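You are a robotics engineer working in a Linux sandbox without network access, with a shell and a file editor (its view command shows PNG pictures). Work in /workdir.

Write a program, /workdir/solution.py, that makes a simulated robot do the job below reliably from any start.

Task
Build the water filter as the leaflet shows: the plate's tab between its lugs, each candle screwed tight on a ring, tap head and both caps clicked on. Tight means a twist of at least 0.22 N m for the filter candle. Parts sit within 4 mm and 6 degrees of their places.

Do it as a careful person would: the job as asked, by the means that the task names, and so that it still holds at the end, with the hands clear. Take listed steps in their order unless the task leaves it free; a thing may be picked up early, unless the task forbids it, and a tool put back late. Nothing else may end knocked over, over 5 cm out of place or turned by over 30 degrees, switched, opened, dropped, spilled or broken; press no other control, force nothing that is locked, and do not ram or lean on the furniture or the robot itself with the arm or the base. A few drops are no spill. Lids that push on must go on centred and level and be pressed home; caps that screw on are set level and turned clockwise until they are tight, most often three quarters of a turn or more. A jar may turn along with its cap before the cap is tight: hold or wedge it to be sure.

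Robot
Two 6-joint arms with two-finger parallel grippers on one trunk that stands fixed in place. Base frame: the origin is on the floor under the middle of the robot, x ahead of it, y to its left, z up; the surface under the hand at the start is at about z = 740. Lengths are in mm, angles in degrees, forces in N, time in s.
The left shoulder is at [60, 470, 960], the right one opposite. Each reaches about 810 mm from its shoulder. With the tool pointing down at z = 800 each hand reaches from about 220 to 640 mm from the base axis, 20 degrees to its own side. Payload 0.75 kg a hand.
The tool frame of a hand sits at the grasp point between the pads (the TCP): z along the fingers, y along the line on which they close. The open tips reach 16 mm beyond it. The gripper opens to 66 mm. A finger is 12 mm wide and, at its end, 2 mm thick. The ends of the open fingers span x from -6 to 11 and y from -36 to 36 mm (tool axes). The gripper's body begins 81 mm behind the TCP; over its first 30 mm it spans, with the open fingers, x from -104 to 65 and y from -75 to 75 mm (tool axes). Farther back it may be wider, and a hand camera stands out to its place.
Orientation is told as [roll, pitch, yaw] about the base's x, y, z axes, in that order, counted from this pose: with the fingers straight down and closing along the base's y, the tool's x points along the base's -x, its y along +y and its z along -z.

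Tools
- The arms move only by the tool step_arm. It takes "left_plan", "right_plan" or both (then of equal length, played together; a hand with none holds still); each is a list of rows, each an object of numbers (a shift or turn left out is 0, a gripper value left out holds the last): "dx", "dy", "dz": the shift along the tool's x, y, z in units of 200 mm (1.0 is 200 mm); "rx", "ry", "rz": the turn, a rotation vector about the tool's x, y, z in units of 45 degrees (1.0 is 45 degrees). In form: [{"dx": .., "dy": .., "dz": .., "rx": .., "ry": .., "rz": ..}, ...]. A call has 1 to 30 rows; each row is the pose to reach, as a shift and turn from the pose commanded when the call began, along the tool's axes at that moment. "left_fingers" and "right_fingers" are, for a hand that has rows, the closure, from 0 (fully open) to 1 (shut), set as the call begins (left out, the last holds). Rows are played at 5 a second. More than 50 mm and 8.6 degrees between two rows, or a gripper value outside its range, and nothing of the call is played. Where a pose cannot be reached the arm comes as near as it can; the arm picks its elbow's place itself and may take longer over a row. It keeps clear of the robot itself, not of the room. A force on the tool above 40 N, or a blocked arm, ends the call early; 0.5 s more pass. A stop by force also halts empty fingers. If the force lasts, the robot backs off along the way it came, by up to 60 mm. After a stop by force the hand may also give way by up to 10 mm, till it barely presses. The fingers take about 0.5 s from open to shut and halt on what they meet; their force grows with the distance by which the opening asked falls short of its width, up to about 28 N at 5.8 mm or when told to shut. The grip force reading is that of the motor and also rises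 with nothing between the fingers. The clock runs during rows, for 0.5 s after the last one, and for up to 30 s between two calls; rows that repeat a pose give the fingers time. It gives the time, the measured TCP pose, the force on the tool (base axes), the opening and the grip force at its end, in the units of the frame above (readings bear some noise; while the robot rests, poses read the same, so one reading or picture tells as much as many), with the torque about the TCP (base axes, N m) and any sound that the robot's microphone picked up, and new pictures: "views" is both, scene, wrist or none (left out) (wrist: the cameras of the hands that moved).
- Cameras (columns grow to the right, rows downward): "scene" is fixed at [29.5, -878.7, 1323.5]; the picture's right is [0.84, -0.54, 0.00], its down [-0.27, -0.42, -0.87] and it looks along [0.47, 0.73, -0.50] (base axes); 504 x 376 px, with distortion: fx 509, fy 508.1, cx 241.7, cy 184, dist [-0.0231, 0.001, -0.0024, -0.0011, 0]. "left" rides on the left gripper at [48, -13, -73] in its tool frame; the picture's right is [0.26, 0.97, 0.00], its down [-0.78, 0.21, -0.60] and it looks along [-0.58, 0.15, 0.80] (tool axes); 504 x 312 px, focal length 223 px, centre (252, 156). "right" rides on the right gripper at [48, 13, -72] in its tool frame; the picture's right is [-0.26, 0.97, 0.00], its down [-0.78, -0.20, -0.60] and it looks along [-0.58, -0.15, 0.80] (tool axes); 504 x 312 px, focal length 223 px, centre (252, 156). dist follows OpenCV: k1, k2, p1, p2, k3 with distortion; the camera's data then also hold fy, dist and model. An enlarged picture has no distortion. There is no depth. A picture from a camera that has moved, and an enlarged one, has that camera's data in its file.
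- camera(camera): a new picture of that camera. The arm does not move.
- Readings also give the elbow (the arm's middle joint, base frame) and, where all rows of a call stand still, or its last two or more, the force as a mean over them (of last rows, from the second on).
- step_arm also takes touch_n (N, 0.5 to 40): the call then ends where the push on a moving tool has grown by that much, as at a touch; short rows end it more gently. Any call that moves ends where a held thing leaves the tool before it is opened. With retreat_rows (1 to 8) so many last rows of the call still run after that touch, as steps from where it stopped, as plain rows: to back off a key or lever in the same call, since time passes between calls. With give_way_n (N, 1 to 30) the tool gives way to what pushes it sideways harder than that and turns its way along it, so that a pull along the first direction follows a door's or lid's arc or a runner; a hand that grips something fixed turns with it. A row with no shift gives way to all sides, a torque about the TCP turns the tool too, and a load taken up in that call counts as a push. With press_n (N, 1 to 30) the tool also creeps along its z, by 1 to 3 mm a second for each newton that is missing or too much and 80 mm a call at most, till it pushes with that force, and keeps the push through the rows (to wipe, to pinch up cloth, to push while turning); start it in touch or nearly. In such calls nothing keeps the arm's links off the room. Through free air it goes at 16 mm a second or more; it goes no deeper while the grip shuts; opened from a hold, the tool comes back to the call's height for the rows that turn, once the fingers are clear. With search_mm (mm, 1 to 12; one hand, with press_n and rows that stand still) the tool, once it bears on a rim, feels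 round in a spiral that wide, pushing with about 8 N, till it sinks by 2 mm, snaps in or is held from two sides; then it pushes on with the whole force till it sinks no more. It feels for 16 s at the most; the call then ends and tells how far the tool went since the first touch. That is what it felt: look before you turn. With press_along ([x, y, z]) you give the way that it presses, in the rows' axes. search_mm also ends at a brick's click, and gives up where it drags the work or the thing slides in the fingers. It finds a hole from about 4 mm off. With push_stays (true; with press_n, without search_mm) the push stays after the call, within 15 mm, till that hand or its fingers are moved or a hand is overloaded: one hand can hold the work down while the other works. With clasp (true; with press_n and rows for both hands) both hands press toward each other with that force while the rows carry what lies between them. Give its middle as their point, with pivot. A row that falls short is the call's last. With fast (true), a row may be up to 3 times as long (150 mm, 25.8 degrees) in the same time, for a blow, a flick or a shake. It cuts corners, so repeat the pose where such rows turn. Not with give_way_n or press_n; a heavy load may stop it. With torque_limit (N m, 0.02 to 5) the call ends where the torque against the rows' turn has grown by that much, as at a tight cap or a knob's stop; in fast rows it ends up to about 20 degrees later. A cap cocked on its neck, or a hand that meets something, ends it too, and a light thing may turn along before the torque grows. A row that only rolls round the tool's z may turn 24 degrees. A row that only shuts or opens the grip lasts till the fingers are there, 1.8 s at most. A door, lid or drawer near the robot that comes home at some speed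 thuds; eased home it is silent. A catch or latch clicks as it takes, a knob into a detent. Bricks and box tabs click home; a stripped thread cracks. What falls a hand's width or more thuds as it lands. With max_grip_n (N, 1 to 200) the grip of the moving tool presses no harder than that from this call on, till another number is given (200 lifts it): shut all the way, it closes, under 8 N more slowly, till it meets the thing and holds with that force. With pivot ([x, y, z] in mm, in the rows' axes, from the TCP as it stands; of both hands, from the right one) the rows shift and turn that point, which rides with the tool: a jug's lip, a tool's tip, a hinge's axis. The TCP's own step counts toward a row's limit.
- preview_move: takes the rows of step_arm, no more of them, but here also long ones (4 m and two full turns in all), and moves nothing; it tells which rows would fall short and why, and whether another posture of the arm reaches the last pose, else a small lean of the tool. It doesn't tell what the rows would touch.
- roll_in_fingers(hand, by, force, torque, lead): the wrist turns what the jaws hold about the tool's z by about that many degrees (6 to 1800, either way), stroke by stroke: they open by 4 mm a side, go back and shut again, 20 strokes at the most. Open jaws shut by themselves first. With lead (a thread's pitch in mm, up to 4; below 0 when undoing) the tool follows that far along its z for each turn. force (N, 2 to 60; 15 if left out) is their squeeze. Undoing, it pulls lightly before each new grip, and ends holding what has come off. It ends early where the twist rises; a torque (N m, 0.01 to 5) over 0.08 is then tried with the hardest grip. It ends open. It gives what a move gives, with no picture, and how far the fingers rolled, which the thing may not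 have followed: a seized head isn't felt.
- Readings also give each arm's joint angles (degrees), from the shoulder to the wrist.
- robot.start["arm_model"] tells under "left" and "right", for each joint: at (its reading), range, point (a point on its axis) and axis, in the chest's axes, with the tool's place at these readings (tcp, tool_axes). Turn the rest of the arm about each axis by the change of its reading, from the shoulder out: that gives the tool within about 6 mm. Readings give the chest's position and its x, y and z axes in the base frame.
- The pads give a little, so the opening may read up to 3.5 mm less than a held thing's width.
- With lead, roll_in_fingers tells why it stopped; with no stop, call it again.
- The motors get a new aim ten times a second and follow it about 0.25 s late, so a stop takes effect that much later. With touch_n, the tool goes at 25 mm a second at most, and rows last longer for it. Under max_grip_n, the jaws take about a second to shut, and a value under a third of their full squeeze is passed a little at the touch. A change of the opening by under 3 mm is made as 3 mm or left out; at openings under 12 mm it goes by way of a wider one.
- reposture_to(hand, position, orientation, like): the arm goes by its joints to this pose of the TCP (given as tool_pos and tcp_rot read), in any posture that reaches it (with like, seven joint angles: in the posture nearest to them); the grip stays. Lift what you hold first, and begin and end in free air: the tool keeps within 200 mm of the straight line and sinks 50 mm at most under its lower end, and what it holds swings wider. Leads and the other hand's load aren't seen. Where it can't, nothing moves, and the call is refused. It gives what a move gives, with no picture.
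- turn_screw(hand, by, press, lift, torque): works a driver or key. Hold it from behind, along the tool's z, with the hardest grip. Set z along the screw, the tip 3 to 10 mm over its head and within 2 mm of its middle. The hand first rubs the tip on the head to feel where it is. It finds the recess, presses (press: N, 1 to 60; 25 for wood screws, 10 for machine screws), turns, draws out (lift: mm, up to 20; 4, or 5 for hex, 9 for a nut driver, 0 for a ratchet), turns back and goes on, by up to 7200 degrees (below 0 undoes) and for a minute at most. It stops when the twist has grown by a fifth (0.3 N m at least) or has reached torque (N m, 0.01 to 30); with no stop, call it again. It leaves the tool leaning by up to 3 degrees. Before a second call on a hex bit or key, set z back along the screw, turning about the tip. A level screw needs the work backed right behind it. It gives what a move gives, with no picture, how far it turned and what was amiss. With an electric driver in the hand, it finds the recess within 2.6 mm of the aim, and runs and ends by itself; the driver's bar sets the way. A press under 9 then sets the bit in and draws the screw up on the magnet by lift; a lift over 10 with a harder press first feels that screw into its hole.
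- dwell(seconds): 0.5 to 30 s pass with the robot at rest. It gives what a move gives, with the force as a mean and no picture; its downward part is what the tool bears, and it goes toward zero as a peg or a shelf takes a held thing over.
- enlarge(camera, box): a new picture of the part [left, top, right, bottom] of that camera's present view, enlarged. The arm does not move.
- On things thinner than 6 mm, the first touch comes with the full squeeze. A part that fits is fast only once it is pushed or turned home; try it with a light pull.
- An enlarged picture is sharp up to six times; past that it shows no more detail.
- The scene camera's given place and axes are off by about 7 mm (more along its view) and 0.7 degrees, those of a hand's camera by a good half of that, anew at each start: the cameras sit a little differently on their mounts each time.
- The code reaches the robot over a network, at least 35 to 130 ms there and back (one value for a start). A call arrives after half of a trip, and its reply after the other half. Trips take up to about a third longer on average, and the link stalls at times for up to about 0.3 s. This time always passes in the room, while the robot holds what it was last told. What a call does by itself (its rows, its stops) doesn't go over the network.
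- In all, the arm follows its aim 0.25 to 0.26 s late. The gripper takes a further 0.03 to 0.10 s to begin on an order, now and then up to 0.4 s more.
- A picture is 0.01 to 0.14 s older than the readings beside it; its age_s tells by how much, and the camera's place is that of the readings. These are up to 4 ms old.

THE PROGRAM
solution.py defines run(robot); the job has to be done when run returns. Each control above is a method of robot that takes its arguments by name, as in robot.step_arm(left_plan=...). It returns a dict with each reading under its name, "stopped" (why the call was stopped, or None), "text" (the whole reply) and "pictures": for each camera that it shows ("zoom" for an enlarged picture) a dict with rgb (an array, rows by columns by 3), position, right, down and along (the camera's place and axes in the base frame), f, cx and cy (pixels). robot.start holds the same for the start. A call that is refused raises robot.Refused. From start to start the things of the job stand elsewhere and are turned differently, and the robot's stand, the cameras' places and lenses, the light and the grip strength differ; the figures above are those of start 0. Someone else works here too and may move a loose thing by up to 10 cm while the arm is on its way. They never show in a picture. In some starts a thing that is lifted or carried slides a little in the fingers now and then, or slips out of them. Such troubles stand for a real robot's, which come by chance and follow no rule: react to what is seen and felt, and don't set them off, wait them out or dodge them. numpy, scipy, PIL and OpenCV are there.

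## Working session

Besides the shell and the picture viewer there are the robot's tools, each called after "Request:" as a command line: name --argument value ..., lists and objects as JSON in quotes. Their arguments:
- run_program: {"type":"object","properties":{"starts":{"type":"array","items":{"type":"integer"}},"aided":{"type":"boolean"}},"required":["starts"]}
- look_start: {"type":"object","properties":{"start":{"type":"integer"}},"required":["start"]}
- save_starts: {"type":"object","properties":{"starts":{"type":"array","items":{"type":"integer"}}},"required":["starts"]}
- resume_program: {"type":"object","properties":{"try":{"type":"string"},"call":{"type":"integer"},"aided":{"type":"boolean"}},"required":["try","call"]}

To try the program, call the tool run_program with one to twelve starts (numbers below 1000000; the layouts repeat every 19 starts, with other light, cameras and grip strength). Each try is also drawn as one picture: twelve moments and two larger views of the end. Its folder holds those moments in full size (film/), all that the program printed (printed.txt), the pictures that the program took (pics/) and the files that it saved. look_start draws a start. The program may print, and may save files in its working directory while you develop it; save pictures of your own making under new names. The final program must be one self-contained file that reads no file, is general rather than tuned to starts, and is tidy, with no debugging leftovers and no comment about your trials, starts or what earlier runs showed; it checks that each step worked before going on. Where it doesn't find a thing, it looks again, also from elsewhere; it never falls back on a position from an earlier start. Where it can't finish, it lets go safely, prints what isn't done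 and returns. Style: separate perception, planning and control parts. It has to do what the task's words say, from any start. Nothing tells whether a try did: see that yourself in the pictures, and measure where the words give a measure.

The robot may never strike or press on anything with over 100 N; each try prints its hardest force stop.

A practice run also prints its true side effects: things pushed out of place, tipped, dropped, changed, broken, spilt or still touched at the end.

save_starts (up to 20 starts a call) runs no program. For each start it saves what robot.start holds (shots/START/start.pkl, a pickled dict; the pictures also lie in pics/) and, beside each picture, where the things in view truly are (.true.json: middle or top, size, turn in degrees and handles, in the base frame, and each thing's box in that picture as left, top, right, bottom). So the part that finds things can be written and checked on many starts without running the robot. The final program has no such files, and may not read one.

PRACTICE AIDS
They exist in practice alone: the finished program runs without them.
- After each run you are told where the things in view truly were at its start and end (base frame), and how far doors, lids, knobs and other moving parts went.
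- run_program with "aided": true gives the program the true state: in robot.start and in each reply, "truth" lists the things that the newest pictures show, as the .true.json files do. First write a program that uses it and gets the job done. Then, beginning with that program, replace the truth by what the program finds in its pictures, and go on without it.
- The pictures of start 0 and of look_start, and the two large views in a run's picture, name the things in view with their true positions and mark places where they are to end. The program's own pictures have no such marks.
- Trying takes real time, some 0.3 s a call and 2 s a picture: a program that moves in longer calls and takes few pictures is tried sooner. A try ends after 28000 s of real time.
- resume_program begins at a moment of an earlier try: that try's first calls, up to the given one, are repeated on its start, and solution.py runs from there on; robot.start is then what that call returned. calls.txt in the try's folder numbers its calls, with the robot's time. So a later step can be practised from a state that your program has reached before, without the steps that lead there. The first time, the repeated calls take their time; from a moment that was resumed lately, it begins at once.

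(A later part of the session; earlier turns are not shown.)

```bash
cd /workdir; wc -l src2/*.py; ls
```

```text
   203 src2/arm.py
    78 src2/calib.py
    25 src2/dev.py
    72 src2/devlog.py
    80 src2/exp1.py
    37 src2/exp2.py
   166 src2/find.py
    41 src2/fing.py
   163 src2/geom.py
    32 src2/harness.py
   157 src2/haul.py
   137 src2/job.py
    64 src2/kin.py
   185 src2/move.py
    84 src2/parts.py
   233 src2/plan.py
   243 src2/room.py
   356 src2/shapes.py
   116 src2/watch.py
   289 src2/work.py
  2761 total
__pycache__
dimfit.py
ed.py
em.py
em2.py
em3.py
exp.py
fr.py
harness_solution.py
jx.py
lagfit.py
lg.sh
lib0.py
mont.py
pics
rect.py
runs
shots
solution.py
src
src2
start0
t1.py
t2.py
t3.py
t_haul.py
t_seed.py
```

```bash
cd /workdir/src2; cat geom.py parts.py kin.py fing.py calib.py
```

```text
"""Builds the gravity water filter shown on the leaflet."""

import contextlib
import functools

import cv2
import numpy as np
from scipy.spatial.transform import Rotation

# =============================================================================
# Geometry. Lengths are in mm, angles in degrees, poses are 4x4 matrices.
# =============================================================================

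UP = np.array([0.0, 0.0, 1.0])
FINGERS_DOWN = np.diag([-1.0, 1.0, -1.0])


class Setback(Exception):
    """A step went wrong in a way that a new look and a new try may mend."""


def vec(*values):
    return np.array(values, float)


def unit(v):
    v = np.asarray(v, float)
    return v / np.maximum(np.linalg.norm(v, axis=-1, keepdims=True), 1e-9)


def norm(v):
    return float(np.linalg.norm(v))


def wrap(angle):
    return (angle + 180.0) % 360.0 - 180.0


def heading(v):
    return float(np.degrees(np.arctan2(v[1], v[0])))


def bearing(angle):
    return vec(np.cos(np.radians(angle)), np.sin(np.radians(angle)), 0.0)


def rot(rotation_vector):
    return cv2.Rodrigues(np.radians(np.asarray(rotation_vector, float)))[0]


def rot_x(angle):
    return rot([angle, 0.0, 0.0])


def rot_y(angle):
    return rot([0.0, angle, 0.0])


def rot_z(angle):
    return rot([0.0, 0.0, angle])


def rot_log(R):
    if np.trace(R) > 0.0:
        axis = vec(R[2, 1] - R[1, 2], R[0, 2] - R[2, 0], R[1, 0] - R[0, 1])
        return np.degrees(np.arctan2(norm(axis), np.trace(R) - 1.0)) * unit(axis)
    return np.degrees(Rotation.from_matrix(R).as_rotvec())


def angle_between(a, b):
    return float(np.degrees(np.arccos(np.clip(unit(a) @ unit(b), -1.0, 1.0))))


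def rot_between(a, b):
    """The smallest rotation that takes direction a to direction b."""
    return rot(unit(np.cross(a, b)) * angle_between(a, b))


def pose(position=(0.0, 0.0, 0.0), R=None):
    T = np.eye(4)
    T[:3, 3] = position
    if R is not None:
        T[:3, :3] = R
    return T


def inverse(T):
    return pose(-T[:3, :3].T @ T[:3, 3], T[:3, :3].T)


def apply(T, points):
    return np.asarray(points, float) @ T[:3, :3].T + T[:3, 3]


def place_of(T):
    return T[:3, 3].copy()


def axis_of(T):
    return T[:3, 2].copy()


def yaw_of(T):
    return heading(T[:3, 0])


def shifted(T, shift):
    return pose(T[:3, 3] + shift, T[:3, :3])


def turned(T, R, about):
    """Pose T after the rotation R about a point."""
    return pose(about + R @ (T[:3, 3] - about), R @ T[:3, :3])


def nudged(T, step, about):
    """Pose T after a shift and a turn about a point, both along the base axes."""
    return shifted(turned(T, rot(step[3:]), about), step[:3])


def slid(T, like):
    """Pose T after the level shift and the turn about the vertical that bring it nearest to another."""
    R = like[:3, :3] @ T[:3, :3].T
    return pose([*like[:2, 3], T[2, 3]], rot_z(heading([R[0, 0] + R[1, 1], R[1, 0] - R[0, 1]])) @ T[:3, :3])


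def carried(lever):
    """The matrix that carries a small shift and turn over to a point at the end of a lever."""
    M = np.eye(6)
    M[:3, 3:] = np.radians(np.cross(np.eye(3), lever).T)
    return M


def along(T):
    """The matrix that takes a small shift and turn from the axes of a pose to those of the base."""
    return np.kron(np.eye(2), T[:3, :3])


def stiffness_along(T, spread):
    """The information matrix, along the base axes, of a spread that is given along the axes of a pose."""
    return along(T) @ np.diag(np.asarray(spread, float) ** -2.0) @ along(T).T


def difference(A, B):
    """The shift and the turn, along the base axes, that take pose B to pose A."""
    return np.r_[A[:3, 3] - B[:3, 3], rot_log(A[:3, :3] @ B[:3, :3].T)]


def between(A, B, step, turn):
    """Even steps from pose A, which is left out, to pose B."""
    d = difference(B, A)
    count = int(max(norm(d[:3]) / step, norm(d[3:]) / turn)) + 1
    return [pose(A[:3, 3] + d[:3] * k / count, rot(d[3:] * k / count) @ A[:3, :3]) for k in range(1, count)] + [B]


def tool_axes(azimuth, tilt=0.0):
    """Fingers that lean from straight down towards the azimuth and close level."""
    return rot_z(azimuth) @ rot_y(-tilt) @ FINGERS_DOWN


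def circle(radius, z=0.0, count=24):
    a = np.arange(count) * 2.0 * np.pi / count
    return np.c_[radius * np.cos(a), radius * np.sin(a), np.full(count, z)]
from shapes import *

# =============================================================================
# The parts. Each part's frame has z = 0 at its foot; +x points to the tank's tap and the plate's tab.
# =============================================================================

TABLE_TOP, BOARD_TOP = 740.0, 752.0
BOARD_HALF = vec(170.0, 420.0)
SOCKET = vec(127.6, 0.0, 0.0)
STUDS = [bearing(a) * 46.0 for a in (60.0, 180.0, 300.0)]
STUD_PROFILE = [(5.9, 17.2), (5.9, 34.5), (5.2, 35.5), (5.2, 37.2), (0.0, 37.2)]

SHAPES = {
    "board": Shape(boxes=[("black", (*-BOARD_HALF, TABLE_TOP - BOARD_TOP), (*BOARD_HALF, 0.0))]),
    "tank": Shape(
        [("white", (0, 0), [(88.7, 3), (82, 72)]),
         ("blue", (0, 0), [(82, 72), (82, 78.8)]),
         ("white", (0, 0), [(82, 78.8), (82, 185), (78.6, 185), (78.6, 79), (0, 79)]),
         ("white", SOCKET[:2], [(5.6, 67), (6.6, 80), (12.9, 91), (12.9, 125.4), (9.5, 125.4), (9.5, 111), (0, 111)]),
         ("white", SOCKET[:2], [(31.3, 5.2), (31.3, 14.3), (0, 14.3)])],
        [("blue", (80, -20.2, 171.5), (99.7, 20.2, 182.9)), ("blue", (87.7, -20.2, 182.9), (99.7, -13.8, 192.7)),
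         ("blue", (87.7, 13.8, 182.9), (99.7, 20.2, 192.7)), ("white", (80, -39, 2), (164.5, 39, 5.2))]),
    "plate": Shape(
        [("blue", (0, 0), [(0, 0), (76, 0), (77, 9.6), (86, 9.6), (86, 25.7), (84.4, 25.7), (83, 17.2), (6.7, 17.2),
                           (6.7, 54), (5, 57), (0, 57)])]
        + [("white", stud[:2], STUD_PROFILE) for stud in STUDS],
        [("blue", (84, -11.7, 9.8), (103.7, 11.7, 16.3))]),
    "ring": Shape([("red", (0, 0), [(7.2, 0), (17, 0), (17, 4.6), (7.2, 4.6), (7.2, 0)])]),
    "barrel": Shape([("glass", (0, 0), [(78.5, 2), (82, 2), (82, 134.3), (78.5, 134.3)])], clear=True),
    "lid": Shape([("white", (0, 0), [(76, 0), (76, 8.4), (85, 8.4), (85, 13), (27.8, 13), (27.8, 29), (24.7, 29), (24.7, 7.4)])]),
    "strainer": Shape([("steel", (0, 0), [(0, 0), (21, 0), (23.4, 3), (23.4, 28), (28.2, 28), (28.2, 31.6), (23.5, 31.6),
                                          (23.5, 42), (20.4, 42), (20.4, 2), (0, 2)])]),
    "candle": Shape([("white", (0, 0), [(6.5, 0), (24.5, 0), (24.5, 16.1), (23.9, 16.1)]),
                     ("beige", (0, 0), [(23.9, 16.1), (23.9, 86.8), (20.4, 97.2), (10, 101.8), (0, 103)])]),
    "dust cap": Shape([("blue", (0, 0), [(0, 0.4), (28, 0.4), (28, 11.7), (26, 16), (0, 16)])]),
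    "tap head": Shape([("blue", (0, 0), [(0, 0), (8.5, 0), (8.5, 12.7), (14.7, 12.7), (14.7, 22.9), (11.5, 28), (0, 28)])]),
    "vent cap": Shape([("grey", (0, 0), [(0, 0), (11, 0), (11, 13.1), (8, 18), (0, 18)])]),
}

TAB = Shape(boxes=SHAPES["plate"].boxes)

# The parts in the order in which they are looked for: the large ones first, as they hide the others.
INVENTORY = ["tank", "plate", "lid", "barrel"] + ["candle"] * 3 + ["ring"] * 3 + ["dust cap", "tap head", "strainer", "vent cap"]
KEYED = ("board", "tank", "plate")

# What holds a part ready on the board, and how high it holds it.
HOLDERS = {"ring": (Shape([("", (0, 0), [(5.2, 0), (5.2, 16), (0, 16)])]), 7.5),
           "tap head": (Shape([("", (0, 0), [(13.5, 0), (13.5, 12.5), (0, 12.5)])]), 0.0)}

# The leans of a part's axis at which it can rest on a level top, besides upright.
OTHER_RESTS = {"candle": (90.5,), "strainer": (80.0, 180.0), "tap head": (90.0, 180.0), "vent cap": (90.0, 180.0),
               "dust cap": (180.0,)}


class Seat:
    """Where a part sits on its carrier, and the heights over that place at which things happen to it.

    At entry it begins to slide in, at catch it meets its snap or thread, and at rise it clears all the rest.
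    """

    def __init__(self, kind, carrier, place, entry, catch=0.0, rise=0.0):
        self.kind, self.carrier, self.place, self.entry, self.catch = kind, carrier, place, entry, catch
        self.rise = max(rise, entry) + 25.0
        self.screws = kind == "candle"
        self.clicks = catch > 0.0 and not self.screws


LEAFLET = ([Seat("tap head", "tank", SOCKET + UP * 112.8, 13.0, catch=3.0),
            Seat("plate", "tank", UP * 175.6, 10.0),
            Seat("vent cap", "plate", UP * 45.8, 11.5, catch=3.0)]
           + [Seat("ring", "plate", stud + UP * 17.0, 20.0) for stud in STUDS]
           + [Seat("candle", "plate", stud + UP * 21.8, 16.0, catch=6.3) for stud in STUDS]
           + [Seat("barrel", "plate", UP * 17.2, 9.0, rise=112.0),
              Seat("lid", "barrel", UP * 126.6, 9.0),
              Seat("strainer", "lid", UP * 1.0, 28.0),
              Seat("dust cap", "strainer", UP * 31.6, 11.0, catch=3.0)])


def rest_pose(shape, spot, lean=0.0, yaw=0.0):
    """The pose of a shape that rests on a level top with its middle over the spot."""
    T = pose(R=rot_z(yaw) @ rot_y(lean))
    middle = apply(T, shape.centre)
    lowest = apply(T, shape.hull)[:, 2].min() if lean else 0.0
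    return shifted(T, spot - [middle[0], middle[1], lowest])
from geom import *

TOOL_IN_WRIST = np.array([[0.0, 0.0, 1.0], [0.0, 1.0, 0.0], [-1.0, 0.0, 0.0]])
JOINTS = [0, 1, 3, 4, 5, 6]


class Linkage:
    """Forward and inverse kinematics of one arm, sized from the robot's arm model.

    The joints are waist, shoulder, elbow, forearm twist, wrist bend and wrist roll, as they are read.
    offsets and base tell how the true arm differs from its readings.
    """

    def __init__(self, model, chest):
        points = np.array(model["point"], float)
        self.mirror = float(np.sign(model["axis"][0][2]))
        self.shoulder = points[1] + chest
        self.limits = np.array(model["range"], float)[JOINTS]
        upper = points[3] - points[1]
        self.upper, self.fore = norm(upper), norm(points[5] - points[3])
        self.hand = norm(np.array(model["tcp"]) - points[5])
        ahead = upper @ bearing(self.mirror * model["at"][0])
        self.crook = np.degrees(np.arctan2(ahead, upper[2])) - model["at"][1]
        self.offsets, self.base = np.zeros(6), pose(self.shoulder)

    def chain(self, q):
        """The elbow, the wrist and the tool's pose at these joint angles."""
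        q = q + self.offsets
        waist = self.base[:3, :3] @ rot_z(self.mirror * q[0])
        elbow = self.base[:3, 3] + waist @ rot_y(q[1] + self.crook)[:, 2] * self.upper
        R = waist @ rot_y(q[1] + q[2] - 90.0)
        wrist = elbow + R[:, 0] * self.fore
        R = R @ rot_x(self.mirror * q[3]) @ rot_y(q[4]) @ rot_x(self.mirror * q[5])
        return elbow, wrist, pose(wrist + R[:, 0] * self.hand, R @ TOOL_IN_WRIST)

    def forward(self, q):
        return self.chain(q)[2]

    def jacobian(self, q):
        """The TCP's shift and the tool's turn for a degree of each joint."""
        T = self.forward(q)
        return np.array([difference(self.forward(q + step), T) for step in np.eye(6) * 0.01]).T / 0.01

    def inverse(self, T):
        """Joint angles with the elbow up and the wrist bent down; None if the arm is too short."""
        T = inverse(self.base) @ T
        to_wrist = T[:3, 3] - T[:3, 2] * self.hand
        span = norm(to_wrist)
        if not abs(self.upper - self.fore) + 1.0 < span < self.upper + self.fore:
            return None
        slant = np.degrees(np.arctan2(norm(to_wrist[:2]), to_wrist[2]))
        at_shoulder = np.degrees(np.arccos((self.upper ** 2 + span ** 2 - self.fore ** 2) / (2 * self.upper * span)))
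        at_wrist = np.degrees(np.arccos((self.fore ** 2 + span ** 2 - self.upper ** 2) / (2 * self.fore * span)))
        waist, lift = heading(to_wrist), slant - at_shoulder - self.crook
        W = (rot_z(waist) @ rot_y(slant + at_wrist - 90.0)).T @ T[:3, :3] @ TOOL_IN_WRIST.T
        twist, bend, roll = np.degrees([np.arctan2(W[1, 0], -W[2, 0]), np.arccos(np.clip(W[0, 0], -1, 1)),
                                        np.arctan2(W[0, 1], W[0, 2])])
        m = self.mirror
        return vec(m * waist, lift, slant + at_wrist - lift, m * twist, bend, m * roll) - self.offsets

    def levers(self, q):
        """How far (m) the elbow lies out from the shoulder, the wrist from the elbow and the TCP from the wrist."""
        elbow, wrist, tool = self.chain(q)
        return np.diff([self.shoulder, elbow, wrist, place_of(tool)], axis=0) @ bearing(self.mirror * q[0]) / 1000.0
from shapes import *


class Fingers:
    """The outline of a gripper's two fingers as its own camera sees them, in the tool frame."""

    centre, size = vec(0.0, 0.0, 0.0), 45.0
    OUTLINE = [((-1.2, 0.0, 16.4), (-21.1, 5.4, -40.0), 20), ((-1.2, 0.0, 16.4), (8.9, 0.0, 16.4), 8),
               ((8.9, 1.2, 16.4), (17.4, 18.6, -25.0), 20)]
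    SECTIONS = [(16.4, -1.2, 8.9, 0.0, 1.8), (-31.0, -17.5, 18.7, 1.0, 21.5), (-44.0, -22.0, 28.5, 1.5, 26.0),
                (-54.0, -24.0, 31.5, 1.5, 27.0), (-64.0, -22.0, 27.0, 1.5, 25.0)]

    def __init__(self, opening):
        self.opening = opening

    def _placed(self, points, side):
        return (np.asarray(points, float) + [0.0, self.opening / 2, 0.0]) * [1.0, side, 1.0]

    def edges(self, eye, spacing):
        points, tangents = [], []
        for side in (-1.0, 1.0):
            for start, end, count in self.OUTLINE:
                a, b = self._placed([start, end], side)
                points.append(a + (b - a) * (np.arange(1, count + 1) / (count + 1))[:, None])
                tangents.append(np.tile(unit(b - a), (count, 1)))
        return np.vstack(points), np.vstack(tangents)

    def pieces(self):
        """Convex pieces that together hold both fingers."""
        cuts = [[(x, y, z) for x in (x0, x1) for y in (y0, y1)] for z, x0, x1, y0, y1 in self.SECTIONS]
        return [self._placed(a + b, side) for side in (-1.0, 1.0) for a, b in zip(cuts, cuts[1:])]


def sight_fingers(view, opening):
    """The fit of the fingers in a view whose pose is in the tool frame; None if they don't show."""
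    fingers = Fingers(opening)
    stiffness = stiffness_along(view.pose, [3.0, 3.0, 8.0, 0.25, 0.25, 0.25])
    fits = [fit_shape(fingers, guess, view, stiffness, reach=16, prior=pose())
            for depth in (-14.0, -7.0, 0.0, 7.0, 14.0) for guess in slide_search(fingers, pose(view.pose[:3, 2] * depth), view, 12, 2)]
    best = max(fits, key=lambda fit: fit.score)
    return best if best.score > 0.5 else None
from fing import *

# =============================================================================
# Perception: calibrating the arms while measuring the parts
# =============================================================================

# An arm's errors: six joint offsets, the shift and the tilt of its base, the shift and the turn of its camera.
ERROR_SPREAD = vec(1, 1, 1, 1.5, 2.5, 3.5, 6, 4, 3, 0.6, 0.6, 2.5, 2.5, 5.5, 0.3, 0.3, 0.3)
SHAPE_ERROR = vec(0.45, 0.45, 0.45, 0.15, 0.15, 0.15)
FINGER_ERROR = vec(0.4, 0.4, 0.4, 0.8, 0.8, 0.8)


def weight_of(fit, error):
    return np.linalg.inv(np.linalg.inv(fit.information) + np.diag(error ** 2))


class Stay:
    """A shape's stay at one place: the pose expected there, its sightings and the pose that fits them all."""

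    def __init__(self, shape, T, spread):
        self.middle = pose(shape.centre)
        self.pose = self.expected = T
        self.spread, self.sightings = np.array(spread, float), []


class Calibration:
    """One least-squares problem for the errors of both arms and the poses of all that they have seen."""

    def __init__(self, arms):
        self.arms, self.stays = list(arms), []
        self.solve()

    def add(self, arm, stay, fit):
        if stay not in self.stays:
            self.stays.append(stay)
        stay.sightings.append((arm, arm.joints, arm.linkage.jacobian(arm.joints), fit.seen, weight_of(fit, SHAPE_ERROR)))
        self.solve()

    def forget(self, arm):
        for stay in self.stays:
            stay.sightings = [sighting for sighting in stay.sightings if sighting[0] is not arm]
        self.solve()

    def _terms(self):
        """Each term of the problem: its unknowns, its Jacobian, its weight and its miss."""
        count = len(ERROR_SPREAD)
        own = {arm: k * count + np.arange(count) for k, arm in enumerate(self.arms)}
        for arm in self.arms:
            yield own[arm], np.eye(count), np.diag(ERROR_SPREAD ** -2.0), arm.errors
            if arm.finger_fit is not None:
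                seen = arm.mount @ arm.finger_fit.seen
                jacobian = carried(place_of(seen) - place_of(arm.mount)) @ along(arm.mount)
                yield own[arm][-6:], jacobian, weight_of(arm.finger_fit, FINGER_ERROR), difference(seen, pose())
        for k, stay in enumerate(self.stays):
            unknowns = len(self.arms) * count + 6 * k + np.arange(6)
            middle = stay.pose @ stay.middle
            yield unknowns, np.eye(6), np.diag(stay.spread ** -2.0), difference(middle, stay.expected @ stay.middle)
            for arm, joints, by_joints, in_camera, weight in stay.sightings:
                tool = arm.linkage.forward(joints)
                seen = tool @ arm.mount @ in_camera
                levers = place_of(seen) - [place_of(tool), arm.linkage.shoulder, place_of(tool @ arm.mount)]
                jacobian = np.hstack([carried(levers[0]) @ by_joints, carried(levers[1])[:, :5],
                                      carried(levers[2]) @ along(tool @ arm.mount), -np.eye(6)])
                miss = difference(seen, middle)
                yield np.r_[own[arm], unknowns], jacobian, weight / np.sqrt(1.0 + miss @ weight @ miss / 12.0), miss

    def solve(self, rounds=3):
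        first = len(self.arms) * len(ERROR_SPREAD)
        for _ in range(rounds):
            information, pull = np.zeros((first + 6 * len(self.stays),) * 2), np.zeros(first + 6 * len(self.stays))
            for unknowns, jacobian, weight, miss in self._terms():
                information[np.ix_(unknowns, unknowns)] += jacobian.T @ weight @ jacobian
                pull[unknowns] -= jacobian.T @ weight @ miss
            step = np.linalg.solve(information, pull)
            for arm, change in zip(self.arms, step[:first].reshape(len(self.arms), -1)):
                arm.correct(arm.errors + change)
            for stay, change in zip(self.stays, step[first:].reshape(-1, 6)):
                stay.pose = nudged(stay.pose, change, place_of(stay.pose @ stay.middle))
```

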